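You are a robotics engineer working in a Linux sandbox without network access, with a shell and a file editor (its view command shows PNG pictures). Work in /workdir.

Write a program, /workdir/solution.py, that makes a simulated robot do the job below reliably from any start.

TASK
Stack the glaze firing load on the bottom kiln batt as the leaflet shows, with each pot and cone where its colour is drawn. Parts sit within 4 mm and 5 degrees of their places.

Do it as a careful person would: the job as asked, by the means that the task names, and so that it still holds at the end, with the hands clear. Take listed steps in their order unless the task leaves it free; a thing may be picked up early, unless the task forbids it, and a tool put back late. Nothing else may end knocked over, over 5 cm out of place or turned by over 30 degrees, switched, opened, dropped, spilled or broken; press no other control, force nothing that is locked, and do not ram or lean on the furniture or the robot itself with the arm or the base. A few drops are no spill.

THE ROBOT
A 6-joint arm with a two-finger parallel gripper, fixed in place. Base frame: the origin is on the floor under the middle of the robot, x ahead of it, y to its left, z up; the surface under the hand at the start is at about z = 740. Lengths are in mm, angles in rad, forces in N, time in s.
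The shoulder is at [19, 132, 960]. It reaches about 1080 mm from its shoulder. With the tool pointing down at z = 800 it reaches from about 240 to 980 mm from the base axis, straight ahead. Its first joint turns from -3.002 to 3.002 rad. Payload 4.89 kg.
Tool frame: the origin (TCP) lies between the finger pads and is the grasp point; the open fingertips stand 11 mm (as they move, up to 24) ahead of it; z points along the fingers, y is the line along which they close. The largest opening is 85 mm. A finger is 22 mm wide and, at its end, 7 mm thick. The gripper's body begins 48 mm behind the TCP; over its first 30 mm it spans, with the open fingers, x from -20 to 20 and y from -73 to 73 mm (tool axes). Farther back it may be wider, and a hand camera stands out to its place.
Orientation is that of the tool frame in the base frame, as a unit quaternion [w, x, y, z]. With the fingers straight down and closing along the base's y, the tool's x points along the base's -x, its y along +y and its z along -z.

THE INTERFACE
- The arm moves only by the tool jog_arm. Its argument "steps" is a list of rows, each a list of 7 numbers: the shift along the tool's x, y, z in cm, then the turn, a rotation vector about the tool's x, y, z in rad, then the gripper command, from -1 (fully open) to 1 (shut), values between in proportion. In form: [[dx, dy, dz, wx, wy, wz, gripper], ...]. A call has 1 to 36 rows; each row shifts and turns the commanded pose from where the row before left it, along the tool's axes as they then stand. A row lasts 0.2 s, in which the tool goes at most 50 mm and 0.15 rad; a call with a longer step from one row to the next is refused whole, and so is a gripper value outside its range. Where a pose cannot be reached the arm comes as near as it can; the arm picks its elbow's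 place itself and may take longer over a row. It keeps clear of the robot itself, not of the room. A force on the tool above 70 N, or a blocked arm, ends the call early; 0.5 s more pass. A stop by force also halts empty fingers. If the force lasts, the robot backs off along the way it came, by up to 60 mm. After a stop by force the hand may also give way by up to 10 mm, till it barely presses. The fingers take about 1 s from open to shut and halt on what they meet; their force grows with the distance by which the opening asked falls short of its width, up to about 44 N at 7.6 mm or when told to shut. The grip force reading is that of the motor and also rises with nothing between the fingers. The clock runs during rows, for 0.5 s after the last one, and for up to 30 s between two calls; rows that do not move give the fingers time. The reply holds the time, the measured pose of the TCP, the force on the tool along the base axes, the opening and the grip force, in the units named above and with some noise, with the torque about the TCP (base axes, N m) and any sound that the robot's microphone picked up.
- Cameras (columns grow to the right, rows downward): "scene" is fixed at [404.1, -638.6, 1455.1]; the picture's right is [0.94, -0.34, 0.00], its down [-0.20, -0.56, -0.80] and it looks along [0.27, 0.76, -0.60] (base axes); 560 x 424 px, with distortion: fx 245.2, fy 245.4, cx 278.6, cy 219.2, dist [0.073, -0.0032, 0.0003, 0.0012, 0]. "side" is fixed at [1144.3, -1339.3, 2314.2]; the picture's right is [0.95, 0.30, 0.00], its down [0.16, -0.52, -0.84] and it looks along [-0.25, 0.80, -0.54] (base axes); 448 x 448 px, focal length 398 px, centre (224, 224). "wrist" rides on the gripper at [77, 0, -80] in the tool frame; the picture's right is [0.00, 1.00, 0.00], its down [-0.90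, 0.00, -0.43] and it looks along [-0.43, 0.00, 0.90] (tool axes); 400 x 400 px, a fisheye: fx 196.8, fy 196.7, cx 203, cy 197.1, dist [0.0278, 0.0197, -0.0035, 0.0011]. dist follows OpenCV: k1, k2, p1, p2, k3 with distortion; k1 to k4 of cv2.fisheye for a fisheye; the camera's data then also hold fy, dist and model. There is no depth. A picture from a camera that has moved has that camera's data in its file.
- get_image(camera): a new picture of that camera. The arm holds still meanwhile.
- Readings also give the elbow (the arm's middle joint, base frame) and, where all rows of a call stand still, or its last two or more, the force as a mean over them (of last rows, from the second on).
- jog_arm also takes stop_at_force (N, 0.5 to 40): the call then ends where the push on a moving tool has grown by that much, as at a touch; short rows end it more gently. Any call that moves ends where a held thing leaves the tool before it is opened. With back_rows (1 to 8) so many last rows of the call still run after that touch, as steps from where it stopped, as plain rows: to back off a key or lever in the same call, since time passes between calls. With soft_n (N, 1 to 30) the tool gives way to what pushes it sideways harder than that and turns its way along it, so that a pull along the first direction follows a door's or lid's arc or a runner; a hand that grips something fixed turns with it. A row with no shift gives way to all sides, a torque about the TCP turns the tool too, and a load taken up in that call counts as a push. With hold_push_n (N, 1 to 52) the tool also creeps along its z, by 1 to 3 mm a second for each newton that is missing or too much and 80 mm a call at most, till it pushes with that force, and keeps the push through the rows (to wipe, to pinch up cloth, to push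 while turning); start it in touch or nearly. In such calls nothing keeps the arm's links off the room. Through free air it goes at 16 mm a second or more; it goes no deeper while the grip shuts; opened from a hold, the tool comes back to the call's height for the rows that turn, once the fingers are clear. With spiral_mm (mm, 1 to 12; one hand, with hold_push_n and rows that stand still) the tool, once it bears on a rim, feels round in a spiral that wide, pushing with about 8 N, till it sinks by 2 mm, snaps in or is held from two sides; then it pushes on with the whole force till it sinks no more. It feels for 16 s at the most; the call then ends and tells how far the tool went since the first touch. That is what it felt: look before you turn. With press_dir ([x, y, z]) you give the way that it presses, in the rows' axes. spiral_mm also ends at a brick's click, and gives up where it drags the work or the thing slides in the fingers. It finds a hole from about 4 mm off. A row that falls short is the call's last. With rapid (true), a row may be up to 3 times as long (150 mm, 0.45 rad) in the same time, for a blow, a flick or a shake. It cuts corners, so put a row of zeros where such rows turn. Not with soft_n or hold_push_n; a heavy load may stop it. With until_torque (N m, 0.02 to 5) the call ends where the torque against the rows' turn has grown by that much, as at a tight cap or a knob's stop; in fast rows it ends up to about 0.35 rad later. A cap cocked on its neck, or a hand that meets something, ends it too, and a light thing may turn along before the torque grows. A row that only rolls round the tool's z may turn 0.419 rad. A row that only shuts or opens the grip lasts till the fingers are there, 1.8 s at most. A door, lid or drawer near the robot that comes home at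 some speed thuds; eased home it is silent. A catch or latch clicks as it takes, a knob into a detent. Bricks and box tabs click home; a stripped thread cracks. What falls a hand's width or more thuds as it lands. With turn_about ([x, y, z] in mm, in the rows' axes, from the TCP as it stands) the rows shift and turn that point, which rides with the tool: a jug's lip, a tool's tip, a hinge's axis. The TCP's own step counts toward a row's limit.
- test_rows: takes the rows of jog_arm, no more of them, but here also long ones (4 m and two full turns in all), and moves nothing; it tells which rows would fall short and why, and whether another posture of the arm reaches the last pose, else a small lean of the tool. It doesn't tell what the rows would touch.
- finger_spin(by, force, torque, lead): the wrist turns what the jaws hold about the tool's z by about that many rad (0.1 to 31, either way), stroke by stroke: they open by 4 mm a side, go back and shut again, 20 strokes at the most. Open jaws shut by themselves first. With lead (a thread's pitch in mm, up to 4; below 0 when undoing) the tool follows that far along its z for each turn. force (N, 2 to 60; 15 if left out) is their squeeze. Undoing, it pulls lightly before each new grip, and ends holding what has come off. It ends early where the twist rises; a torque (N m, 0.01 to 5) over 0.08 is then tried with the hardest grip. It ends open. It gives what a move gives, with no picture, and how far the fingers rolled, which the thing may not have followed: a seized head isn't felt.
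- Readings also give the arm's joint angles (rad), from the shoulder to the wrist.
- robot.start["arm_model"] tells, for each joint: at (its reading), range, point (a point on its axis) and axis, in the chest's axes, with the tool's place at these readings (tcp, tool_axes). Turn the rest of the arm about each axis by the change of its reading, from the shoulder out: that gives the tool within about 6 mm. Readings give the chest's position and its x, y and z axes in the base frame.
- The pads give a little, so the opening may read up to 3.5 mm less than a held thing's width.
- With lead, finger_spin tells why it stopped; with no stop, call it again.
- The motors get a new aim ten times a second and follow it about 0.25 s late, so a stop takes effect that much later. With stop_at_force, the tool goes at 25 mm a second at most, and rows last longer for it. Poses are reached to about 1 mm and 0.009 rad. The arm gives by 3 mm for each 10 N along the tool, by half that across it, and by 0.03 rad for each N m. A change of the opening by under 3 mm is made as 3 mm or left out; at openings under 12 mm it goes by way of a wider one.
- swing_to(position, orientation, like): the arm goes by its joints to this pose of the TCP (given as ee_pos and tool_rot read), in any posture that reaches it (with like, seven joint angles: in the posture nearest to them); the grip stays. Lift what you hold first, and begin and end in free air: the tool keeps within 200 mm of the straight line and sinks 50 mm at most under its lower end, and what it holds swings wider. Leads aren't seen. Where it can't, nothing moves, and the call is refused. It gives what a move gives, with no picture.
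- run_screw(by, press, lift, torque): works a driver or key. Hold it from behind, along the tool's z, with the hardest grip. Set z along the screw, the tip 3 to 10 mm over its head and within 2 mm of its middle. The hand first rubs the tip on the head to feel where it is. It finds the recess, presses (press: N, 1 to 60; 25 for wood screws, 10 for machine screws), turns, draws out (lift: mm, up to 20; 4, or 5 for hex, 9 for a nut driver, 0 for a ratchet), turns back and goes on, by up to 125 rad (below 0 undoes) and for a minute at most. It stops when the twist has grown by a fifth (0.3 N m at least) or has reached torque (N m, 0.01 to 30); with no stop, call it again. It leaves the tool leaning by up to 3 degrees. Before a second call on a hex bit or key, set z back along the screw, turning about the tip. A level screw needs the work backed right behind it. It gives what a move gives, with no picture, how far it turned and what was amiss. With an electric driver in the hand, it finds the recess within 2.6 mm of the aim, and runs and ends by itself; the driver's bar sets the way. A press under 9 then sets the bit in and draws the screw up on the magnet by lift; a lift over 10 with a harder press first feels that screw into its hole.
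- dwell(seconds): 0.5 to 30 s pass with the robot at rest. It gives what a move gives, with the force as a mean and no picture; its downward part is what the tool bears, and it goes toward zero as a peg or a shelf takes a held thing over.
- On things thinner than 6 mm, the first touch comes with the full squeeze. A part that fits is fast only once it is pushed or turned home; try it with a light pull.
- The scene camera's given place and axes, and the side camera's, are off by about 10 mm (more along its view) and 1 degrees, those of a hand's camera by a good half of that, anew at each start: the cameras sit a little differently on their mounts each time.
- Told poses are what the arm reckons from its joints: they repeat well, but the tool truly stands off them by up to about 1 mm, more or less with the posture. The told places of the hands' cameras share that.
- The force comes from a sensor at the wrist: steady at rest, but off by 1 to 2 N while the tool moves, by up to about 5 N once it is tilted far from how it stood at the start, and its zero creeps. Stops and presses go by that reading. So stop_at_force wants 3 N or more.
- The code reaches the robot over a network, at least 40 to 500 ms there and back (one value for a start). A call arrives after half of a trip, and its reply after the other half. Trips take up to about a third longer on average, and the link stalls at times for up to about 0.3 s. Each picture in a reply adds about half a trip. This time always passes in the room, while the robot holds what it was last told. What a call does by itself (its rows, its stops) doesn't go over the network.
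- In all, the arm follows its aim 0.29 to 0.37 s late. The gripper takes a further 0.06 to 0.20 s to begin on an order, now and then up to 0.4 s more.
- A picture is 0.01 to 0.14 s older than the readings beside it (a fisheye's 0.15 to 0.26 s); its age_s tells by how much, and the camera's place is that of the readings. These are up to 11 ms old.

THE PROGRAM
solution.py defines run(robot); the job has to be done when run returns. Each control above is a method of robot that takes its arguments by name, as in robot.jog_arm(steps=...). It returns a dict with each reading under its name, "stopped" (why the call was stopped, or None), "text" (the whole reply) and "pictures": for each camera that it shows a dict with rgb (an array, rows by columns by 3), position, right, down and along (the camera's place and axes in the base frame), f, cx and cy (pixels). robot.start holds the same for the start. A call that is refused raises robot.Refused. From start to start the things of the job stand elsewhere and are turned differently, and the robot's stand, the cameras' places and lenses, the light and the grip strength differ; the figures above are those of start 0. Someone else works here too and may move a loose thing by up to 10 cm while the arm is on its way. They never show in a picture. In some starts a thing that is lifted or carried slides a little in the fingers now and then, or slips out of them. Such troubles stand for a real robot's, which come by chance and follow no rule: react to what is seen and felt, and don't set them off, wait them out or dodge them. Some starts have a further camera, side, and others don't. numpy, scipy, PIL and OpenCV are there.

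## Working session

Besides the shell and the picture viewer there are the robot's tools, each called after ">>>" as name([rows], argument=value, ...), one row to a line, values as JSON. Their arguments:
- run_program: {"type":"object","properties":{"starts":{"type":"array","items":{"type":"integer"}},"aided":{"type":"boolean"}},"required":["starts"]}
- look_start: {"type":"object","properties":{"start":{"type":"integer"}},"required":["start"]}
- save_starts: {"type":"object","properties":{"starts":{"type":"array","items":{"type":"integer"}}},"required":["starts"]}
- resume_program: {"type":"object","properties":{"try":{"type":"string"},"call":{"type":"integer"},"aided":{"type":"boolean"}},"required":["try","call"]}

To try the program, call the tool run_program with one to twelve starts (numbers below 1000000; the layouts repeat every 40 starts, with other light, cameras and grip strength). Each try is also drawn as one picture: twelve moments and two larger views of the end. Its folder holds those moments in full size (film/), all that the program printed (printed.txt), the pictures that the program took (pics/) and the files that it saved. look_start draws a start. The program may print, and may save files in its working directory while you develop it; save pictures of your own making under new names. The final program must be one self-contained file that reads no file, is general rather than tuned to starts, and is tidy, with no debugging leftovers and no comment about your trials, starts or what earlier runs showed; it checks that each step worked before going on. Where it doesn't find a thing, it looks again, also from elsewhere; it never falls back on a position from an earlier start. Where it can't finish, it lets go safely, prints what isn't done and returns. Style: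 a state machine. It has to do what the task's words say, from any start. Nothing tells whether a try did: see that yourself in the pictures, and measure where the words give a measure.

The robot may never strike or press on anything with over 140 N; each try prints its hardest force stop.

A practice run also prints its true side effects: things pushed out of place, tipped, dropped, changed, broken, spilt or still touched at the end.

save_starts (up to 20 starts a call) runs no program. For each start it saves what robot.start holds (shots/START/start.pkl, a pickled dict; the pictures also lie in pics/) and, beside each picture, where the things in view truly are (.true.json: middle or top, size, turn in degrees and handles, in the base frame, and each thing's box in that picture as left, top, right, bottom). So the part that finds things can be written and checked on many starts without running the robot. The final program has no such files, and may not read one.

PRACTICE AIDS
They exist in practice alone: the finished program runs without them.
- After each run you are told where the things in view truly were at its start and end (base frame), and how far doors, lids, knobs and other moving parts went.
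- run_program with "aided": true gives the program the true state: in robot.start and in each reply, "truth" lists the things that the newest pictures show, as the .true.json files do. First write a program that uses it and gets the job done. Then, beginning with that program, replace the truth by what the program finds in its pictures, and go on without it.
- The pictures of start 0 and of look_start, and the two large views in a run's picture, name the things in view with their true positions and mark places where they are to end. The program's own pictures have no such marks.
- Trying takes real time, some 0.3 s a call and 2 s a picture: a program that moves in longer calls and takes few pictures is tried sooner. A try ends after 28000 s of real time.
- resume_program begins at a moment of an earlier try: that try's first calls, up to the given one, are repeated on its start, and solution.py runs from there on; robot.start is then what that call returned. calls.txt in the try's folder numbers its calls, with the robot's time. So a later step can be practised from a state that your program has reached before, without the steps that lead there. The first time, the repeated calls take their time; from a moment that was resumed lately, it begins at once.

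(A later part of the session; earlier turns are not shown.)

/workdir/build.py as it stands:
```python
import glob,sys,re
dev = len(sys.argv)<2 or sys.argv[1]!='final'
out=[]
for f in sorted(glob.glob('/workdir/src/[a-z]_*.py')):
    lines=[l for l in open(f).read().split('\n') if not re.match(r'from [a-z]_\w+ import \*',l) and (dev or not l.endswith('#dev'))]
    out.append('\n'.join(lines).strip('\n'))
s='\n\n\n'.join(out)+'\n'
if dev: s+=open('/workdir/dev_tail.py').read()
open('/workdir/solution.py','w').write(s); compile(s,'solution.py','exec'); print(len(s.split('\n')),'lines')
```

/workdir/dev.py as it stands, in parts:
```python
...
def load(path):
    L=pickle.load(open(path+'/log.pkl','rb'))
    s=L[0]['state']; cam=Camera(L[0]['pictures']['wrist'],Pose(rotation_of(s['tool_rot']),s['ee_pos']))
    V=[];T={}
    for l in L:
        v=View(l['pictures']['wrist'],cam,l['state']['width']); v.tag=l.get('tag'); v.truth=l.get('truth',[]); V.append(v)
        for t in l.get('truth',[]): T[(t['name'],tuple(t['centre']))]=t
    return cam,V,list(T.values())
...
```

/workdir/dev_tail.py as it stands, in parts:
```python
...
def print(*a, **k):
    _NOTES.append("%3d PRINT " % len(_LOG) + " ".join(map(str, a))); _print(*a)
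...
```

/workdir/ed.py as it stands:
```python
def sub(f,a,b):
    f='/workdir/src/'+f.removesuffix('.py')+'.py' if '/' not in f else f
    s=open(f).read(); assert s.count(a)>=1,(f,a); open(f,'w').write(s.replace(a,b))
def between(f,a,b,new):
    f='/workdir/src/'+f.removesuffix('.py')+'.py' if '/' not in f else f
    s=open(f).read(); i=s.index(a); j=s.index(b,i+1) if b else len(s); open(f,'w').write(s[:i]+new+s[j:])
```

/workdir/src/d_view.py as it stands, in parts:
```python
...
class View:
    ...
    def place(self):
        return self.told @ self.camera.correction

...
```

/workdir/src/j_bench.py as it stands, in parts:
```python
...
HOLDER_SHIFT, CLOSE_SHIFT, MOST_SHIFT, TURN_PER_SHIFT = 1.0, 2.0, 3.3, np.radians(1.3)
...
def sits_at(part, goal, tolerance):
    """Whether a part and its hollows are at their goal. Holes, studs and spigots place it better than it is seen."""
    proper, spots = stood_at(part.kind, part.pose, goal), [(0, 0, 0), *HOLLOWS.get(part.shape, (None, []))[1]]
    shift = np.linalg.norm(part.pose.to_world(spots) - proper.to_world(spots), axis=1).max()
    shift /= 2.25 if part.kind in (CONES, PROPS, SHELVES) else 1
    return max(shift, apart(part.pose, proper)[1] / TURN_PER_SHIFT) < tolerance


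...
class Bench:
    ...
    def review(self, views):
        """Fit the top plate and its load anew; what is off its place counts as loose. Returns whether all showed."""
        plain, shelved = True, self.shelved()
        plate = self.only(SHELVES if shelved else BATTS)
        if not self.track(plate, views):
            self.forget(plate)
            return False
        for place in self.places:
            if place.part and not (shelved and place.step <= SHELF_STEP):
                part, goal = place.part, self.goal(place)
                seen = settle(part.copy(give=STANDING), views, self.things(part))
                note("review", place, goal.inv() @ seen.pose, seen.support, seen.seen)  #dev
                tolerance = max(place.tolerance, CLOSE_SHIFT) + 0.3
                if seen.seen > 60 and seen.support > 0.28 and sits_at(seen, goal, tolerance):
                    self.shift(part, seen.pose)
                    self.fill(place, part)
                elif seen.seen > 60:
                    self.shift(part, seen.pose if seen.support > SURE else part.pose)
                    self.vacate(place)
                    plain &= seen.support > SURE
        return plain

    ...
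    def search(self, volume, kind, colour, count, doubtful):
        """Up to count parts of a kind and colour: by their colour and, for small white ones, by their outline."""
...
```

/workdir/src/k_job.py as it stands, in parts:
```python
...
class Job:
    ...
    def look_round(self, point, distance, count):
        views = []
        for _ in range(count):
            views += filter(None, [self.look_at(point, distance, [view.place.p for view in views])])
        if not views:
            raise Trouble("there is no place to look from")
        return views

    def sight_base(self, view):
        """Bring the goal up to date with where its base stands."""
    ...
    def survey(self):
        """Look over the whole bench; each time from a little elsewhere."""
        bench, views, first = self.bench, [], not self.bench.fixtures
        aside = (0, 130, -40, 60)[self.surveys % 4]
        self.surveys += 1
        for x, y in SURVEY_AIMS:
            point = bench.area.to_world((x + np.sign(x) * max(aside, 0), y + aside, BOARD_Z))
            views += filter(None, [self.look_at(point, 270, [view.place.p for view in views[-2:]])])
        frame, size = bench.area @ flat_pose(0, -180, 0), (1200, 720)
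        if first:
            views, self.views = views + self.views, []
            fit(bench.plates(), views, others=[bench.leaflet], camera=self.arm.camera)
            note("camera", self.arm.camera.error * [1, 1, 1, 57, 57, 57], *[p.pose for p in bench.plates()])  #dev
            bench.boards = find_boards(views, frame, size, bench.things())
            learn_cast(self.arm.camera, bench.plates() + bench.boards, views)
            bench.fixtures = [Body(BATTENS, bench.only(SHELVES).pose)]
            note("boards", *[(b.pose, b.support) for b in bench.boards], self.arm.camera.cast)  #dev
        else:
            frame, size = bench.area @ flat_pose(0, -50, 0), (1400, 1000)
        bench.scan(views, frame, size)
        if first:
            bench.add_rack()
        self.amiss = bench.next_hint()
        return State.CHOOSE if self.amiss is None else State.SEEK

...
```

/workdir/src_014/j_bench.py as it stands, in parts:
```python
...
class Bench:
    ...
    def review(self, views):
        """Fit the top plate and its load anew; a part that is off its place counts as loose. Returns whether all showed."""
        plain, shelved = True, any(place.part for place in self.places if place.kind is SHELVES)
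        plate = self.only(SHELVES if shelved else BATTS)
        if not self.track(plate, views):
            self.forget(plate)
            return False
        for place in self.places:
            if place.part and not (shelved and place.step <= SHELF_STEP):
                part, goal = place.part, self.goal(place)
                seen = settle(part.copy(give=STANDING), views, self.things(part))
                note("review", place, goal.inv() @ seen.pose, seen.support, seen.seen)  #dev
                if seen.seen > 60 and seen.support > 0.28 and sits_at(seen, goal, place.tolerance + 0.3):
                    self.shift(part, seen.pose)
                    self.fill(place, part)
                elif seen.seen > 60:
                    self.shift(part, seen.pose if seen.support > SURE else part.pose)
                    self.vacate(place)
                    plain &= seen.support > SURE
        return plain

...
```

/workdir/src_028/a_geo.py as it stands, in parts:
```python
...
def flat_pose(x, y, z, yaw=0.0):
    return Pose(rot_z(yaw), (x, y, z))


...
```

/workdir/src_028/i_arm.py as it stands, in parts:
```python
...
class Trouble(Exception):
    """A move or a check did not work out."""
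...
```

```bash
cd /workdir; export OMP_NUM_THREADS=1 OPENBLAS_NUM_THREADS=1; cat > t_comp.py <<'E'
import sys,pickle,numpy as np,re
for r in sys.argv[1:]:
    st,L,*_=pickle.load(open(r+'/log.pkl','rb')); T={}
    for n,k,o in [l for l in L if l[0]=='get_image'][-6:]:
        for t in o.get('truth',[]): T[t['name']]=t
    b=[t for n,t in T.items() if 'batt' in n][0]; a=np.radians(b['yaw']); R=np.array([[np.cos(a),np.sin(a)],[-np.sin(a),np.cos(a)]])
    def loc(k,w):
        t=[t for n,t in T.items() if k in n]
        if not t: return None
        t=t[0]; p=R@(np.array(t['centre'][:2])-b['centre'][:2])
        if 'firing' in t['name']: y=np.radians(t['yaw']-b['yaw']); p=p+2.27*np.array([-np.sin(y),np.cos(y)])
        return np.round(p-w,1).tolist(), round((t['yaw']-b['yaw']+30)%60-30,1)
    rv=[l for l in open(r+'/notes.txt') if 'review' in l and 'holder at' in l]
    print(r[5:],'shelf',loc('shelf',(0,0)),'holder',loc('holder',(0,-48)),'red',loc('red',(-36,-48)),'white',loc('white f',(0,-48)), [re.search('<.*>',l).group(0) for l in rv])
E
python t_comp.py runs/02[3578]_*
```

```text
023_start1168 shelf ([-1.0, 0.1], 0.0) holder ([-0.5, 1.0], -1.0) red ([-1.4, 0.7], 0.0) white ([-1.4, 0.8], 0.0) ['<-3.5 1.2 0.0 y-0.1 t0.0>', '<-0.2 0.8 0.0 y-0.2 t0.0>']
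023_start1169 shelf ([1.1, -0.9], 0.0) holder ([1.3, -1.1], 1.0) red ([3.1, -1.3], 2.0) white ([3.2, -1.1], 2.0) ['<1.0 -1.0 0.0 y0.4 t0.0>']
023_start1178 shelf ([0.7, -0.7], 0.0) holder ([0.7, -0.8], -1.0) red ([1.9, -0.5], -1.0) white ([1.9, -1.3], -1.0) ['<-0.5 -0.1 0.0 y0.1 t0.0>', '<-0.4 -0.1 0.0 y-0.5 t0.0>', '<-0.2 0.2 0.0 y-0.3 t0.0>', '<0.6 -0.8 0.0 y-0.8 t0.0>']
023_start1181 shelf ([-1.0, -1.0], 0.0) holder ([0.0, -2.0], 0.0) red ([0.9, -2.2], -1.0) white ([-0.0, -2.1], 1.0) ['<-0.1 -1.3 0.0 y-0.6 t0.0>', '<1.0 -1.5 0.0 y0.3 t0.0>']
023_start1184 shelf ([-1.2, -0.7], 0.0) holder ([0.8, -0.1], 0.0) red ([0.9, 0.2], -1.0) white ([2.1, 0.0], 0.0) ['<0.3 0.5 0.0 y-0.2 t0.0>', '<1.4 -0.0 0.0 y0.2 t0.0>']
023_start1185 shelf ([-0.8, 1.1], 0.0) holder ([-0.3, 1.5], 0.0) red ([1.3, 1.0], -2.0) white ([-0.6, 1.8], 1.0) ['<-0.0 2.3 0.0 y-0.2 t0.0>', '<-0.3 0.7 0.0 y0.1 t0.0>']
023_start1226 shelf ([-0.7, 1.9], 0.0) holder ([-0.9, 0.8], 0.0) red ([-0.6, 0.9], 1.0) white ([-1.5, 0.9], 1.0) ['<-0.9 0.2 0.0 y-0.1 t0.0>']
023_start1266 shelf ([0.6, 1.3], 1.0) holder ([1.0, 1.5], 1.0) red ([2.5, 1.0], 1.0) white ([1.3, 1.9], -1.0) ['<1.3 1.6 0.0 y0.4 t0.0>', '<2.0 2.2 0.0 y1.3 t0.0>', '<0.3 0.8 0.0 y-0.1 t0.0>']
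025_start2015 shelf ([-0.1, -1.0], 0.0) holder ([-1.6, 0.8], 0.0) red ([-2.4, 0.1], 1.0) white ([-0.9, 0.9], 0.0) ['<-1.7 0.1 0.0 y0.1 t0.0>']
025_start2020 shelf ([1.0, -0.2], 0.0) holder ([0.6, 1.7], 0.0) red ([0.9, 1.1], 0.0) white ([1.3, 2.7], 1.0) ['<0.1 1.4 0.0 y0.5 t0.0>']
025_start2025 shelf ([1.1, 0.8], 0.0) holder ([0.7, 1.3], 0.0) red ([1.3, 1.0], -1.0) white ([1.4, 1.5], 0.0) ['<3.0 1.1 0.0 y-0.0 t0.0>', '<0.3 0.5 0.0 y0.3 t0.0>']
025_start2042 shelf ([1.0, -0.2], 0.0) holder ([-0.7, -0.3], 0.0) red ([-1.3, -0.2], 0.0) white ([-0.5, -0.8], -2.0) ['<1.6 -2.2 0.0 y-0.5 t0.0>', '<-0.4 0.3 0.0 y0.3 t0.0>']
025_start2049 shelf ([-0.1, 1.0], 0.0) holder ([0.1, 0.8], 0.0) red ([0.7, 1.4], -3.0) white ([-0.1, 1.5], 0.0) ['<-0.4 0.6 0.0 y-0.3 t0.0>']
025_start2053 shelf ([1.0, 1.0], 0.0) holder ([1.8, 1.0], -1.0) red ([2.9, 1.7], -1.0) white ([2.9, 1.3], -1.0) ['<1.5 0.8 0.0 y-0.3 t0.0>']
025_start2059 shelf ([-0.9, 1.1], 0.0) holder ([-1.4, 2.0], 0.0) red ([-2.4, 1.7], 1.0) white ([-1.6, 2.3], 1.0) ['<-1.1 0.8 0.0 y-0.2 t0.0>']
025_start2069 shelf ([1.1, -0.9], 0.0) holder ([0.9, -0.3], 1.0) red ([-0.0, -1.5], 2.0) white ([0.9, -1.2], 1.0) ['<0.3 -0.3 0.0 y0.7 t0.0>']
027_start2124 shelf ([1.0, 1.0], -1.0) holder ([-1.0, 1.0], 0.0) red ([0.0, 0.9], 0.0) white ([-1.0, 1.3], -1.0) ['<-1.1 0.2 0.0 y-0.0 t0.0>']
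027_start2129 shelf ([0.0, 0.0], 0.0) holder ([0.2, -0.2], 0.0) red ([1.0, -0.5], 0.0) white ([1.1, -0.4], 0.0) ['<0.5 -2.1 0.0 y-0.3 t0.0>', '<-0.3 -0.6 0.0 y-0.3 t0.0>']
027_start2133 shelf ([1.0, 1.0], -1.0) holder ([1.8, 1.0], -1.0) red ([0.8, 1.2], 0.0) white ([1.9, 1.3], 0.0) ['<1.2 1.4 0.0 y-0.0 t0.0>']
027_start2139 shelf ([-0.1, -1.0], 0.0) holder ([-1.6, -1.0], 0.0) red ([-0.6, -1.4], -1.0) white ([-1.8, -0.7], 4.0) ['<0.6 -1.6 0.0 y-0.3 t0.0>', '<1.3 -2.0 0.0 y0.3 t0.0>', '<-0.6 -1.4 0.0 y0.1 t0.0>']
027_start2142 shelf ([-0.1, 1.0], 0.0) holder ([-0.9, 0.7], 1.0) red ([-0.0, 0.6], 2.0) white ([-0.9, 0.8], 0.0) ['<-1.4 1.8 0.0 y0.2 t0.0>', '<-0.2 1.1 0.0 y0.3 t0.0>']
027_start2148 shelf ([1.0, 1.0], 0.0) holder ([1.0, 2.0], -1.0) red ([2.0, 1.9], 0.0) white ([1.1, 2.3], -2.0) ['<0.7 0.6 0.0 y-0.6 t0.0>']
027_start2151 shelf ([0.7, -1.2], -1.0) holder ([-1.1, -1.0], 0.0) red ([-0.7, -1.6], 0.0) white ([-0.8, -1.9], 0.0) ['<-0.7 -1.1 0.0 y0.4 t0.0>']
027_start2156 shelf ([-1.0, 1.0], 0.0) holder ([-1.0, 2.0], 0.0) red ([0.0, 0.9], 2.0) white ([-1.9, 0.8], 1.0) ['<-0.6 1.0 0.0 y0.2 t0.0>']
028_start2208 shelf ([0.9, -1.1], 0.0) holder ([-1.5, 0.0], 0.0) red ([-1.4, 0.6], 2.0) white ([-2.6, 0.3], 0.0) ['<2.7 -1.3 0.0 y5.3 t0.0>', '<-1.3 0.5 0.0 y0.1 t0.0>']
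028_start2211 shelf ([0.0, 0.0], -1.0) holder ([0.0, -0.3], -1.0) red ([0.9, -0.9], 1.0) white ([-0.1, -0.2], -1.0) ['<0.6 0.3 0.0 y-0.0 t0.0>']
028_start2218 shelf ([-1.4, 0.0], 0.0) holder ([-1.4, 1.3], -1.0) red ([-0.2, 1.6], 0.0) white ([-1.6, 0.9], 0.0) ['<-0.3 0.8 0.0 y-0.5 t0.0>']
028_start2221 shelf ([-1.0, -0.0], -1.0) holder ([-1.0, 0.0], -1.0) red ([-0.0, 0.9], 1.0) white ([-1.0, 0.9], 0.0) ['<0.4 2.3 -0.0 y-0.7 t0.0>', '<0.3 0.1 0.0 y-0.2 t0.0>']
028_start2226 shelf ([-0.7, 1.9], 1.0) holder ([0.6, 2.5], 1.0) red ([1.3, 1.6], 2.0) white ([1.0, 2.9], 1.0) ['<1.1 2.3 0.0 y-0.7 t0.0>', '<0.7 1.0 0.0 y-0.0 t0.0>']
028_start2235 shelf ([285.4, -90.9], 21.0) holder ([136.4, -160.2], -5.0) red ([295.1, -169.2], 21.0) white ([165.8, -93.6], 21.0) []
028_start2236 shelf ([2.0, -0.0], 0.0) holder ([3.0, 1.0], 0.0) red ([4.0, -0.1], 1.0) white ([1.0, -0.1], 0.0) ['<1.7 0.4 0.0 y-0.5 t0.0>']
028_start2238 shelf ([-0.7, 1.2], 0.0) holder ([0.0, 2.6], 0.0) red ([-0.8, 2.9], 0.0) white ([0.1, 2.1], 2.0) ['<0.2 1.9 0.0 y-0.1 t0.0>', '<0.1 2.0 0.0 y-0.2 t0.0>']
```

```bash
cd /workdir; export OMP_NUM_THREADS=1 OPENBLAS_NUM_THREADS=1; python - <<'E'
from ed import *
sub('j_bench',"""                tolerance = max(place.tolerance, CLOSE_SHIFT) + 0.3
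                if seen.seen > 60 and seen.support > 0.28 and sits_at(seen, goal, tolerance):""",
"""                if seen.seen > 60 and seen.support > 0.28 and sits_at(seen, goal, place.tolerance + 0.3):""")
sub('k_job',"""        frame, size = bench.area @ flat_pose(0, -180, 0), (1200, 720)
        if first:
            views, self.views""","""        if not views:
            raise Trouble("there is no place to look over the bench from")
        frame, size = bench.area @ flat_pose(0, -180, 0), (1200, 720)
        if first:
            views, self.views""")
E
grep -n "tries" src/*.py; python build.py; cp -r src src_029; python -c "import solution"
```

```text
src/g_search.py:173:    tries = [refine(part, views, others), refine(part, views, others, part.give, (5, 3))]
src/g_search.py:174:    tries += [refine(part.copy(part.pose.shifted(shift)), views, others) for shift in ring(3.0, 0, count=5)]
src/g_search.py:175:    return max(tries, key=lambda one: one.support * np.exp(-(np.linalg.norm(one.centre - part.centre) / 12) ** 2))
src/g_search.py:180:    tries = [refine(part, views, others, give) for give in (None, LEVEL, LOOSE)]
src/g_search.py:181:    start = max(tries[:2], key=lambda one: one.score)
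src/g_search.py:183:        tries.append(refine(part.copy(start.pose.turned(lean, start.centre)), views, others))
src/g_search.py:184:    return max(tries, key=lambda one: one.score)
src/g_search.py:225:    tries = [fitted(last.pose.turned(swing * across, pads).shifted(ahead * np.cross(across, UP) - down * UP),
src/g_search.py:227:    slid = [one for one in tries if gain(one) > 0 and coloured(one) > coloured(firm) - 0.15]
src/g_search.py:281:            tries = [Part(kind, colour, pose) for pose in poses]
src/g_search.py:282:            near = nearest_views(views, tries[0].centre, 5, known)
src/g_search.py:283:            fits = [refine(one, near, known, give) for one in tries for give in (LEVEL, None)]
src/g_search.py:315:    tries = [plate.copy(plate.pose.shifted(shift) @ flat_pose(0, 0, 0, turn))
src/g_search.py:317:    for one in tries:
src/g_search.py:319:    plate.pose = max(tries, key=lambda one: one.support).pose
src/j_bench.py:21:        self.part, self.seat, self.tries = None, None, 0
src/j_bench.py:30:        return min((HOLDER_SHIFT if self.kind is HOLDERS else CLOSE_SHIFT) + 0.4 * self.tries, MOST_SHIFT)
src/k_job.py:508:            move.place.tries += 1
2613 lines
```

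>>> run_program(starts=[2315,2328,2321,2333,2312,2324,2307,2316], aided=true)

```text
start 2315: the program ran to its end; ended at 871 s after 353 calls; force stops 0; side effects: none; picture: runs/029_start2315/film.png
truly, at the start (base frame, mm): bottom kiln batt middle [857.0, 118.0, 750.0], turned 129.0 degrees; kiln prop middle [654.0, -283.0, 785.0], turned 173.0 degrees; round setter middle [924.0, -302.0, 754.0], turned -32.0 degrees; kiln prop middle [581.0, -263.0, 776.0], turned 151.0 degrees; round setter middle [953.0, -192.0, 754.0], turned -145.0 degrees; kiln prop middle [658.0, 41.0, 776.0], turned -142.0 degrees; round setter middle [906.0, -92.0, 754.0], turned 90.0 degrees; blue thumb pot middle [820.0, -105.0, 771.0], turned 49.0 degrees; yellow thumb pot middle [743.0, -224.0, 771.0], turned -132.0 degrees; teal thumb pot middle [737.0, -302.0, 771.0], turned 40.0 degrees; pink thumb pot middle [825.0, -180.0, 771.0], turned 90.0 degrees; green thumb pot middle [824.0, -255.0, 771.0], turned -23.0 degrees; perforated shelf middle [748.0, 397.0, 773.0], turned 90.0 degrees; cone holder middle [933.0, 355.0, 757.0], turned -56.0 degrees; red firing cone middle [865.0, 457.0, 779.0], turned 90.0 degrees; white firing cone middle [865.0, 337.0, 779.0], turned 90.0 degrees
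truly, at the end (base frame, mm): bottom kiln batt middle [857.0, 118.0, 750.0], turned 129.0 degrees; kiln prop middle [957.0, 87.0, 788.0], turned -147.0 degrees; round setter middle [795.0, 146.0, 757.0], turned -6.0 degrees; kiln prop middle [846.0, 223.0, 788.0], turned -163.0 degrees; round setter middle [884.0, 141.0, 757.0], turned -123.0 degrees; kiln prop middle [813.0, 81.0, 788.0], turned -136.0 degrees; round setter middle [871.0, 52.0, 757.0], turned 101.0 degrees; blue thumb pot middle [870.0, 52.0, 779.0], turned 54.0 degrees; yellow thumb pot middle [886.0, 142.0, 779.0], turned -109.0 degrees; teal thumb pot middle [795.0, 145.0, 779.0], turned 69.0 degrees; pink thumb pot middle [871.0, 44.0, 848.0], turned 112.0 degrees; green thumb pot middle [788.0, 147.0, 848.0], turned 10.0 degrees; perforated shelf middle [857.0, 119.0, 822.0], turned 129.0 degrees; cone holder middle [894.0, 148.0, 834.0], turned 129.0 degrees; red firing cone middle [917.0, 119.0, 860.0], turned 10.0 degrees; white firing cone middle [895.0, 150.0, 860.0], turned 129.0 degrees
pick: the setter has left the fingers
The load is stacked.
calls 353 real 1579 cpu 133

start 2328: the program ran to its end; ended at 803 s after 344 calls; force stops 0; side effects: none; picture: runs/029_start2328/film.png
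truly, at the start (base frame, mm): bottom kiln batt middle [841.0, 116.0, 750.0], turned 3.0 degrees; kiln prop middle [598.0, -283.0, 776.0], turned 40.0 degrees; round setter middle [956.0, -268.0, 754.0], turned 90.0 degrees; kiln prop middle [685.0, -162.0, 785.0], turned 7.0 degrees; round setter middle [956.0, -180.0, 754.0], turned 90.0 degrees; kiln prop middle [682.0, -98.0, 785.0], turned 64.0 degrees; round setter middle [952.0, -52.0, 754.0], turned 18.0 degrees; blue thumb pot middle [870.0, -82.0, 771.0], turned -53.0 degrees; yellow thumb pot middle [794.0, -268.0, 771.0], turned 90.0 degrees; teal thumb pot middle [875.0, -268.0, 771.0], turned 90.0 degrees; pink thumb pot middle [875.0, -180.0, 771.0], turned 90.0 degrees; green thumb pot middle [775.0, -158.0, 771.0], turned 86.0 degrees; perforated shelf middle [769.0, 429.0, 773.0], turned 87.0 degrees; cone holder middle [995.0, 427.0, 757.0], turned -163.0 degrees; red firing cone middle [889.0, 483.0, 779.0], turned 87.0 degrees; white firing cone middle [883.0, 363.0, 779.0], turned 87.0 degrees
truly, at the end (base frame, mm): bottom kiln batt middle [841.0, 116.0, 750.0], turned 3.0 degrees; kiln prop middle [839.0, 173.0, 788.0], turned 76.0 degrees; round setter middle [781.0, 144.0, 757.0], turned 140.0 degrees; kiln prop middle [933.0, 62.0, 788.0], turned 38.0 degrees; round setter middle [900.0, 150.0, 757.0], turned 105.0 degrees; kiln prop middle [756.0, 53.0, 788.0], turned 78.0 degrees; round setter middle [844.0, 79.0, 757.0], turned 21.0 degrees; blue thumb pot middle [781.0, 145.0, 779.0], turned -38.0 degrees; yellow thumb pot middle [844.0, 79.0, 779.0], turned 112.0 degrees; teal thumb pot middle [900.0, 150.0, 779.0], turned 122.0 degrees; pink thumb pot middle [775.0, 147.0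, 848.0], turned 117.0 degrees; green thumb pot middle [906.0, 153.0, 848.0], turned 109.0 degrees; perforated shelf middle [842.0, 115.0, 822.0], turned 3.0 degrees; cone holder middle [844.0, 67.0, 834.0], turned -177.0 degrees; red firing cone middle [809.0, 65.0, 860.0], turned 123.0 degrees; white firing cone middle [845.0, 64.0, 860.0], turned 3.0 degrees
pick: the fingers shut to 44 mm on the setter
The load is stacked.
calls 344 real 1498 cpu 116

start 2321: the program ran to its end; ended at 713 s after 311 calls; force stops 0; side effects: none; picture: runs/029_start2321/film.png
truly, at the start (base frame, mm): bottom kiln batt middle [750.0, 172.0, 750.0], turned 7.0 degrees; kiln prop middle [631.0, -243.0, 785.0], turned 107.0 degrees; round setter middle [895.0, -226.0, 754.0], turned 89.0 degrees; kiln prop middle [558.0, -187.0, 776.0], turned -112.0 degrees; round setter middle [933.0, -140.0, 754.0], turned -145.0 degrees; kiln prop middle [654.0, 49.0, 776.0], turned 100.0 degrees; round setter middle [933.0, -19.0, 754.0], turned -86.0 degrees; blue thumb pot middle [822.0, -98.0, 771.0], turned 170.0 degrees; yellow thumb pot middle [818.0, -242.0, 771.0], turned -12.0 degrees; teal thumb pot middle [807.0, -179.0, 771.0], turned 1.0 degrees; pink thumb pot middle [753.0, -37.0, 771.0], turned 96.0 degrees; green thumb pot middle [726.0, -115.0, 771.0], turned 169.0 degrees; perforated shelf middle [707.0, 410.0, 773.0], turned 91.0 degrees; cone holder middle [949.0, 345.0, 756.0], turned -123.0 degrees; red firing cone middle [823.0, 472.0, 779.0], turned 91.0 degrees; white firing cone middle [826.0, 352.0, 779.0], turned 91.0 degrees
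truly, at the end (base frame, mm): bottom kiln batt middle [750.0, 172.0, 750.0], turned 7.0 degrees; kiln prop middle [744.0, 229.0, 788.0], turned 158.0 degrees; round setter middle [687.0, 195.0, 757.0], turned 121.0 degrees; kiln prop middle [845.0, 124.0, 788.0], turned -82.0 degrees; round setter middle [806.0, 210.0, 757.0], turned -117.0 degrees; kiln prop middle [669.0, 104.0, 788.0], turned 100.0 degrees; round setter middle [755.0, 135.0, 757.0], turned -81.0 degrees; blue thumb pot middle [687.0, 197.0, 779.0], turned -159.0 degrees; yellow thumb pot middle [755.0, 135.0, 779.0], turned 10.0 degrees; teal thumb pot middle [807.0, 209.0, 779.0], turned 32.0 degrees; pink thumb pot middle [681.0, 199.0, 848.0], turned 112.0 degrees; green thumb pot middle [812.0, 214.0, 848.0], turned -162.0 degrees; perforated shelf middle [751.0, 172.0, 822.0], turned 6.0 degrees; cone holder middle [756.0, 123.0, 834.0], turned 6.0 degrees; red firing cone middle [721.0, 120.0, 860.0], turned 127.0 degrees; white firing cone middle [758.0, 124.0, 860.0], turned 125.0 degrees
The load is stacked.
calls 311 real 1410 cpu 96

start 2333: the program ran to its end; ended at 855 s after 356 calls; force stops 0; side effects: none; picture: runs/029_start2333/film.png
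truly, at the start (base frame, mm): bottom kiln batt middle [644.0, 58.0, 750.0], turned -91.0 degrees; kiln prop middle [852.0, 462.0, 753.0], turned -82.0 degrees; round setter middle [541.0, 425.0, 754.0], turned 120.0 degrees; kiln prop middle [880.0, 295.0, 776.0], turned -10.0 degrees; round setter middle [509.0, 316.0, 754.0], turned -4.0 degrees; kiln prop middle [815.0, 15.0, 776.0], turned -4.0 degrees; round setter middle [541.0, 240.0, 754.0], turned -87.0 degrees; blue thumb pot middle [627.0, 330.0, 771.0], turned 64.0 degrees; yellow thumb pot middle [706.0, 224.0, 771.0], turned -102.0 degrees; teal thumb pot middle [612.0, 421.0, 771.0], turned -87.0 degrees; pink thumb pot middle [714.0, 354.0, 771.0], turned 95.0 degrees; green thumb pot middle [627.0, 227.0, 771.0], turned 104.0 degrees; perforated shelf middle [715.0, -214.0, 773.0], turned -88.0 degrees; cone holder middle [498.0, -95.0, 757.0], turned 67.0 degrees; red firing cone middle [600.0, -279.0, 779.0], turned -88.0 degrees; white firing cone middle [595.0, -159.0, 779.0], turned -88.0 degrees
truly, at the end (base frame, mm): bottom kiln batt middle [644.0, 58.0, 750.0], turned -91.0 degrees; kiln prop middle [584.0, -29.0, 788.0], turned 86.0 degrees; round setter middle [675.0, -2.0, 757.0], turned 78.0 degrees; kiln prop middle [588.0, 147.0, 788.0], turned -24.0 degrees; round setter middle [608.0, 58.0, 757.0], turned -36.0 degrees; kiln prop middle [702.0, 57.0, 788.0], turned 14.0 degrees; round setter middle [677.0, 117.0, 757.0], turned -96.0 degrees; blue thumb pot middle [678.0, 118.0, 779.0], turned 42.0 degrees; yellow thumb pot middle [609.0, 59.0, 779.0], turned -112.0 degrees; teal thumb pot middle [675.0, -2.0, 779.0], turned -123.0 degrees; pink thumb pot middle [682.0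, 123.0, 848.0], turned 81.0 degrees; green thumb pot middle [679.0, -9.0, 848.0], turned 80.0 degrees; perforated shelf middle [644.0, 59.0, 822.0], turned -91.0 degrees; cone holder middle [596.0, 59.0, 834.0], turned 88.0 degrees; red firing cone middle [595.0, 96.0, 860.0], turned -91.0 degrees; white firing cone middle [594.0, 60.0, 860.0], turned -92.0 degrees
The load is stacked.
calls 356 real 1643 cpu 116

start 2312: the program ran to its end; ended at 734 s after 323 calls; force stops 0; side effects: none; picture: runs/029_start2312/film.png
truly, at the start (base frame, mm): bottom kiln batt middle [783.0, 159.0, 750.0], turned 158.0 degrees; kiln prop middle [511.0, -236.0, 776.0], turned 69.0 degrees; round setter middle [905.0, -218.0, 754.0], turned 90.0 degrees; kiln prop middle [636.0, -157.0, 785.0], turned -57.0 degrees; round setter middle [821.0, -14.0, 754.0], turned 15.0 degrees; kiln prop middle [648.0, 8.0, 776.0], turned -95.0 degrees; round setter middle [928.0, -133.0, 754.0], turned 128.0 degrees; blue thumb pot middle [755.0, -118.0, 771.0], turned 60.0 degrees; yellow thumb pot middle [728.0, -248.0, 771.0], turned -56.0 degrees; teal thumb pot middle [833.0, -234.0, 771.0], turned 18.0 degrees; pink thumb pot middle [897.0, -44.0, 771.0], turned 59.0 degrees; green thumb pot middle [743.0, -42.0, 771.0], turned 90.0 degrees; perforated shelf middle [715.0, 435.0, 773.0], turned 90.0 degrees; cone holder middle [927.0, 302.0, 754.0], turned 180.0 degrees; red firing cone middle [832.0, 494.0, 779.0], turned 90.0 degrees; white firing cone middle [832.0, 374.0, 779.0], turned 90.0 degrees
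truly, at the end (base frame, mm): bottom kiln batt middle [783.0, 159.0, 750.0], turned 158.0 degrees; kiln prop middle [886.0, 180.0, 788.0], turned 93.0 degrees; round setter middle [716.0, 151.0, 757.0], turned 103.0 degrees; kiln prop middle [723.0, 245.0, 788.0], turned -20.0 degrees; round setter middle [827.0, 107.0, 757.0], turned 29.0 degrees; kiln prop middle [762.0, 104.0, 788.0], turned -97.0 degrees; round setter middle [797.0, 192.0, 757.0], turned 152.0 degrees; blue thumb pot middle [827.0, 106.0, 779.0], turned 72.0 degrees; yellow thumb pot middle [796.0, 192.0, 779.0], turned -15.0 degrees; teal thumb pot middle [716.0, 151.0, 779.0], turned 43.0 degrees; pink thumb pot middle [831.0, 101.0, 848.0], turned 67.0 degrees; green thumb pot middle [709.0, 150.0, 848.0], turned 109.0 degrees; perforated shelf middle [783.0, 158.0, 822.0], turned 158.0 degrees; cone holder middle [801.0, 202.0, 834.0], turned 158.0 degrees; red firing cone middle [835.0, 187.0, 860.0], turned 39.0 degrees; white firing cone middle [802.0, 200.0, 860.0], turned 38.0 degrees
The load is stacked.
calls 323 real 1377 cpu 101

start 2324: the program ran to its end; ended at 735 s after 311 calls; force stops 0; side effects: none; picture: runs/029_start2324/film.png
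truly, at the start (base frame, mm): bottom kiln batt middle [800.0, 50.0, 750.0], turned 90.0 degrees; kiln prop middle [537.0, -341.0, 776.0], turned 109.0 degrees; round setter middle [827.0, -332.0, 754.0], turned 117.0 degrees; kiln prop middle [643.0, -213.0, 785.0], turned -179.0 degrees; round setter middle [910.0, -278.0, 754.0], turned -150.0 degrees; kiln prop middle [628.0, 72.0, 776.0], turned 109.0 degrees; round setter middle [840.0, -118.0, 754.0], turned -168.0 degrees; blue thumb pot middle [728.0, -208.0, 771.0], turned 95.0 degrees; yellow thumb pot middle [728.0, -306.0, 771.0], turned 66.0 degrees; teal thumb pot middle [925.0, -167.0, 771.0], turned 144.0 degrees; pink thumb pot middle [832.0, -220.0, 771.0], turned -30.0 degrees; green thumb pot middle [741.0, -84.0, 764.0], turned -177.0 degrees; perforated shelf middle [727.0, 330.0, 773.0], turned 82.0 degrees; cone holder middle [927.0, 263.0, 757.0], turned -111.0 degrees; red firing cone middle [851.0, 374.0, 779.0], turned 82.0 degrees; white firing cone middle [835.0, 256.0, 779.0], turned 82.0 degrees
truly, at the end (base frame, mm): bottom kiln batt middle [800.0, 50.0, 750.0], turned 90.0 degrees; round setter middle [768.0, 109.0, 757.0], turned 156.0 degrees; kiln prop middle [859.0, -38.0, 788.0], turned -163.0 degrees; round setter middle [836.0, 49.0, 757.0], turned -133.0 degrees; kiln prop middle [742.0, 50.0, 788.0], turned 109.0 degrees; round setter middle [769.0, -11.0, 757.0], turned -156.0 degrees; blue thumb pot middle [768.0, -10.0, 779.0], turned 118.0 degrees; teal thumb pot middle [768.0, 109.0, 779.0], turned 161.0 degrees; pink thumb pot middle [764.0, -15.0, 848.0], turned -14.0 degrees; green thumb pot middle [764.0, 118.0, 848.0], turned 25.0 degrees; perforated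 shelf middle [801.0, 51.0, 822.0], turned 89.0 degrees; cone holder middle [849.0, 50.0, 834.0], turned -90.0 degrees; red firing cone middle [848.0, 17.0, 860.0], turned -151.0 degrees; white firing cone middle [851.0, 51.0, 860.0], turned 90.0 degrees; grey firing cone middle [848.0, 89.0, 860.0], turned -149.0 degrees; ware board middle [801.0, 321.0, 754.0], turned 82.0 degrees
The load is stacked.
calls 311 real 1329 cpu 113

start 2307: the program ran to its end; ended at 752 s after 312 calls; force stops 0; side effects: none; picture: runs/029_start2307/film.png
truly, at the start (base frame, mm): bottom kiln batt middle [780.0, -9.0, 750.0], turned 88.0 degrees; kiln prop middle [582.0, -391.0, 753.0], turned 92.0 degrees; round setter middle [906.0, -385.0, 754.0], turned -66.0 degrees; kiln prop middle [471.0, -337.0, 776.0], turned -94.0 degrees; round setter middle [945.0, -224.0, 754.0], turned 167.0 degrees; kiln prop middle [636.0, -123.0, 776.0], turned 158.0 degrees; round setter middle [930.0, -137.0, 751.0], turned 122.0 degrees; blue thumb pot middle [735.0, -167.0, 771.0], turned 177.0 degrees; yellow thumb pot middle [744.0, -368.0, 771.0], turned 90.0 degrees; teal thumb pot middle [826.0, -328.0, 771.0], turned 27.0 degrees; pink thumb pot middle [819.0, -259.0, 771.0], turned 91.0 degrees; green thumb pot middle [726.0, -263.0, 771.0], turned 165.0 degrees; perforated shelf middle [712.0, 295.0, 773.0], turned 87.0 degrees; cone holder middle [928.0, 192.0, 757.0], turned -120.0 degrees; red firing cone middle [832.0, 348.0, 779.0], turned 87.0 degrees; white firing cone middle [826.0, 228.0, 779.0], turned 87.0 degrees
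truly, at the end (base frame, mm): bottom kiln batt middle [780.0, -9.0, 750.0], turned 88.0 degrees; kiln prop middle [841.0, 76.0, 788.0], turned -165.0 degrees; round setter middle [750.0, 50.0, 757.0], turned -24.0 degrees; kiln prop middle [835.0, -100.0, 788.0], turned -59.0 degrees; round setter middle [744.0, -69.0, 757.0], turned 176.0 degrees; kiln prop middle [721.0, -7.0, 788.0], turned 152.0 degrees; round setter middle [815.0, -11.0, 757.0], turned 132.0 degrees; blue thumb pot middle [745.0, -69.0, 779.0], turned -177.0 degrees; yellow thumb pot middle [815.0, -12.0, 779.0], turned 108.0 degrees; teal thumb pot middle [750.0, 51.0, 779.0], turned 52.0 degrees; pink thumb pot middle [741.0, -75.0, 848.0], turned 105.0 degrees; green thumb pot middle [746.0, 57.0, 848.0], turned -167.0 degrees; perforated shelf middle [780.0, -10.0, 822.0], turned 88.0 degrees; cone holder middle [827.0, -12.0, 834.0], turned -93.0 degrees; red firing cone middle [823.0, -45.0, 860.0], turned -152.0 degrees; white firing cone middle [829.0, -12.0, 860.0], turned 87.0 degrees
pick: the fingers shut to 39 mm on the pot
The load is stacked.
calls 312 real 1395 cpu 99

start 2316: the program ran to its end; ended at 1015 s after 392 calls; force stops 0; side effects: none; picture: runs/029_start2316/film.png
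truly, at the start (base frame, mm): bottom kiln batt middle [776.0, 98.0, 750.0], turned -90.0 degrees; kiln prop middle [541.0, -293.0, 776.0], turned 85.0 degrees; round setter middle [985.0, -256.0, 754.0], turned 34.0 degrees; kiln prop middle [613.0, -145.0, 776.0], turned 48.0 degrees; round setter middle [955.0, -180.0, 754.0], turned 90.0 degrees; kiln prop middle [712.0, -92.0, 785.0], turned 90.0 degrees; round setter middle [970.0, -62.0, 754.0], turned 36.0 degrees; blue thumb pot middle [863.0, -72.0, 771.0], turned -82.0 degrees; yellow thumb pot middle [782.0, -195.0, 771.0], turned 129.0 degrees; teal thumb pot middle [861.0, -253.0, 771.0], turned 66.0 degrees; pink thumb pot middle [874.0, -180.0, 771.0], turned 90.0 degrees; green thumb pot middle [793.0, -92.0, 771.0], turned 90.0 degrees; perforated shelf middle [783.0, 377.0, 773.0], turned 92.0 degrees; cone holder middle [984.0, 310.0, 757.0], turned -59.0 degrees; red firing cone middle [898.0, 440.0, 779.0], turned 92.0 degrees; white firing cone middle [902.0, 320.0, 779.0], turned 92.0 degrees
truly, at the end (base frame, mm): bottom kiln batt middle [776.0, 98.0, 750.0], turned -90.0 degrees; kiln prop middle [718.0, 186.0, 788.0], turned 129.0 degrees; round setter middle [808.0, 157.0, 757.0], turned 98.0 degrees; kiln prop middle [835.0, 98.0, 788.0], turned 73.0 degrees; round setter middle [740.0, 98.0, 757.0], turned 127.0 degrees; kiln prop middle [719.0, 10.0, 788.0], turned 94.0 degrees; round setter middle [809.0, 38.0, 757.0], turned 35.0 degrees; blue thumb pot middle [808.0, 157.0, 779.0], turned -59.0 degrees; yellow thumb pot middle [741.0, 98.0, 779.0], turned 157.0 degrees; teal thumb pot middle [809.0, 37.0, 779.0], turned 83.0 degrees; pink thumb pot middle [812.0, 164.0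, 848.0], turned 106.0 degrees; green thumb pot middle [813.0, 33.0, 848.0], turned 94.0 degrees; perforated shelf middle [778.0, 98.0, 822.0], turned -90.0 degrees; cone holder middle [729.0, 98.0, 834.0], turned -90.0 degrees; red firing cone middle [729.0, 135.0, 860.0], turned 151.0 degrees; white firing cone middle [730.0, 97.0, 860.0], turned 31.0 degrees
The load is stacked.
calls 392 real 1770 cpu 152
```

```bash
cd /workdir; export OMP_NUM_THREADS=1 OPENBLAS_NUM_THREADS=1; python t_end.py runs/029_*; python t_comp.py runs/029_*
```

```text
runs/029_start2307 15 worst (2.7, 'red') dz 0 turn (1, 'white') tilt 0
runs/029_start2312 15 worst (1.8, 'white') dz 0 turn (1, 'red') tilt 0
runs/029_start2315 15 worst (1.7, 'yellow') dz 0 turn (1, 'red') tilt 0
runs/029_start2316 15 worst (2.0, 'shelf') dz 0 turn (1, 'white') tilt 0
runs/029_start2321 15 worst (2.5, 'teal') dz 0 turn (2, 'white') tilt 0
runs/029_start2324 15 worst (2.0, 'green') dz 0 turn (1, 'shelf') tilt 0
runs/029_start2328 15 worst (2.6, 'green') dz 0 turn (0, 'yellow') tilt 0
runs/029_start2333 15 worst (1.3, 'red') dz 0 turn (1, 'white') tilt 0
029_start2307 shelf ([-1.0, -0.0], 0.0) holder ([-1.4, 0.9], -1.0) red ([-0.4, 2.6], 0.0) white ([-1.2, 1.2], -1.0) ['<-0.7 0.7 0.0 y-0.5 t0.0>']
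029_start2312 shelf ([-0.4, 0.9], 0.0) holder ([-0.6, 1.4], 0.0) red ([0.3, 1.5], 1.0) white ([-0.3, 1.7], 0.0) ['<-0.2 1.2 0.0 y-0.2 t0.0>']
029_start2315 shelf ([0.8, -0.6], 0.0) holder ([0.0, 0.4], 0.0) red ([1.0, -0.4], 1.0) white ([1.0, 0.6], 0.0) ['<3.6 1.6 0.0 y0.8 t0.0>', '<0.1 0.1 0.0 y-0.0 t0.0>']
029_start2316 shelf ([0.0, 2.0], 0.0) holder ([-0.0, 1.0], 0.0) red ([1.0, -0.1], 1.0) white ([-0.9, 0.8], 1.0) ['<2.6 2.0 0.0 y-0.7 t0.0>', '<-0.3 0.4 0.0 y0.0 t0.0>']
029_start2321 shelf ([1.0, -0.1], -1.0) holder ([-0.0, -1.4], -1.0) red ([-1.1, -1.2], 0.0) white ([0.1, -1.7], -2.0) ['<0.5 -1.4 0.0 y-0.2 t0.0>']
029_start2324 shelf ([1.0, -1.0], -1.0) holder ([0.0, -1.0], 0.0) red ([1.0, -1.1], -1.0) white ([1.0, -0.7], 0.0) ['<-0.4 -1.4 -0.0 y0.3 t0.0>']
029_start2328 shelf ([0.9, -1.1], 0.0) holder ([0.4, -1.1], 0.0) red ([-0.6, -2.4], 0.0) white ([1.3, -1.9], 0.0) ['<-0.0 -0.7 0.0 y0.7 t0.0>']
029_start2333 shelf ([-1.0, -0.0], 0.0) holder ([-0.2, -0.0], -1.0) red ([-1.1, 0.6], 0.0) white ([-1.1, 0.2], -1.0) ['<-1.2 1.2 0.0 y-0.2 t0.0>', '<-0.4 0.5 0.0 y-0.3 t0.0>']
```

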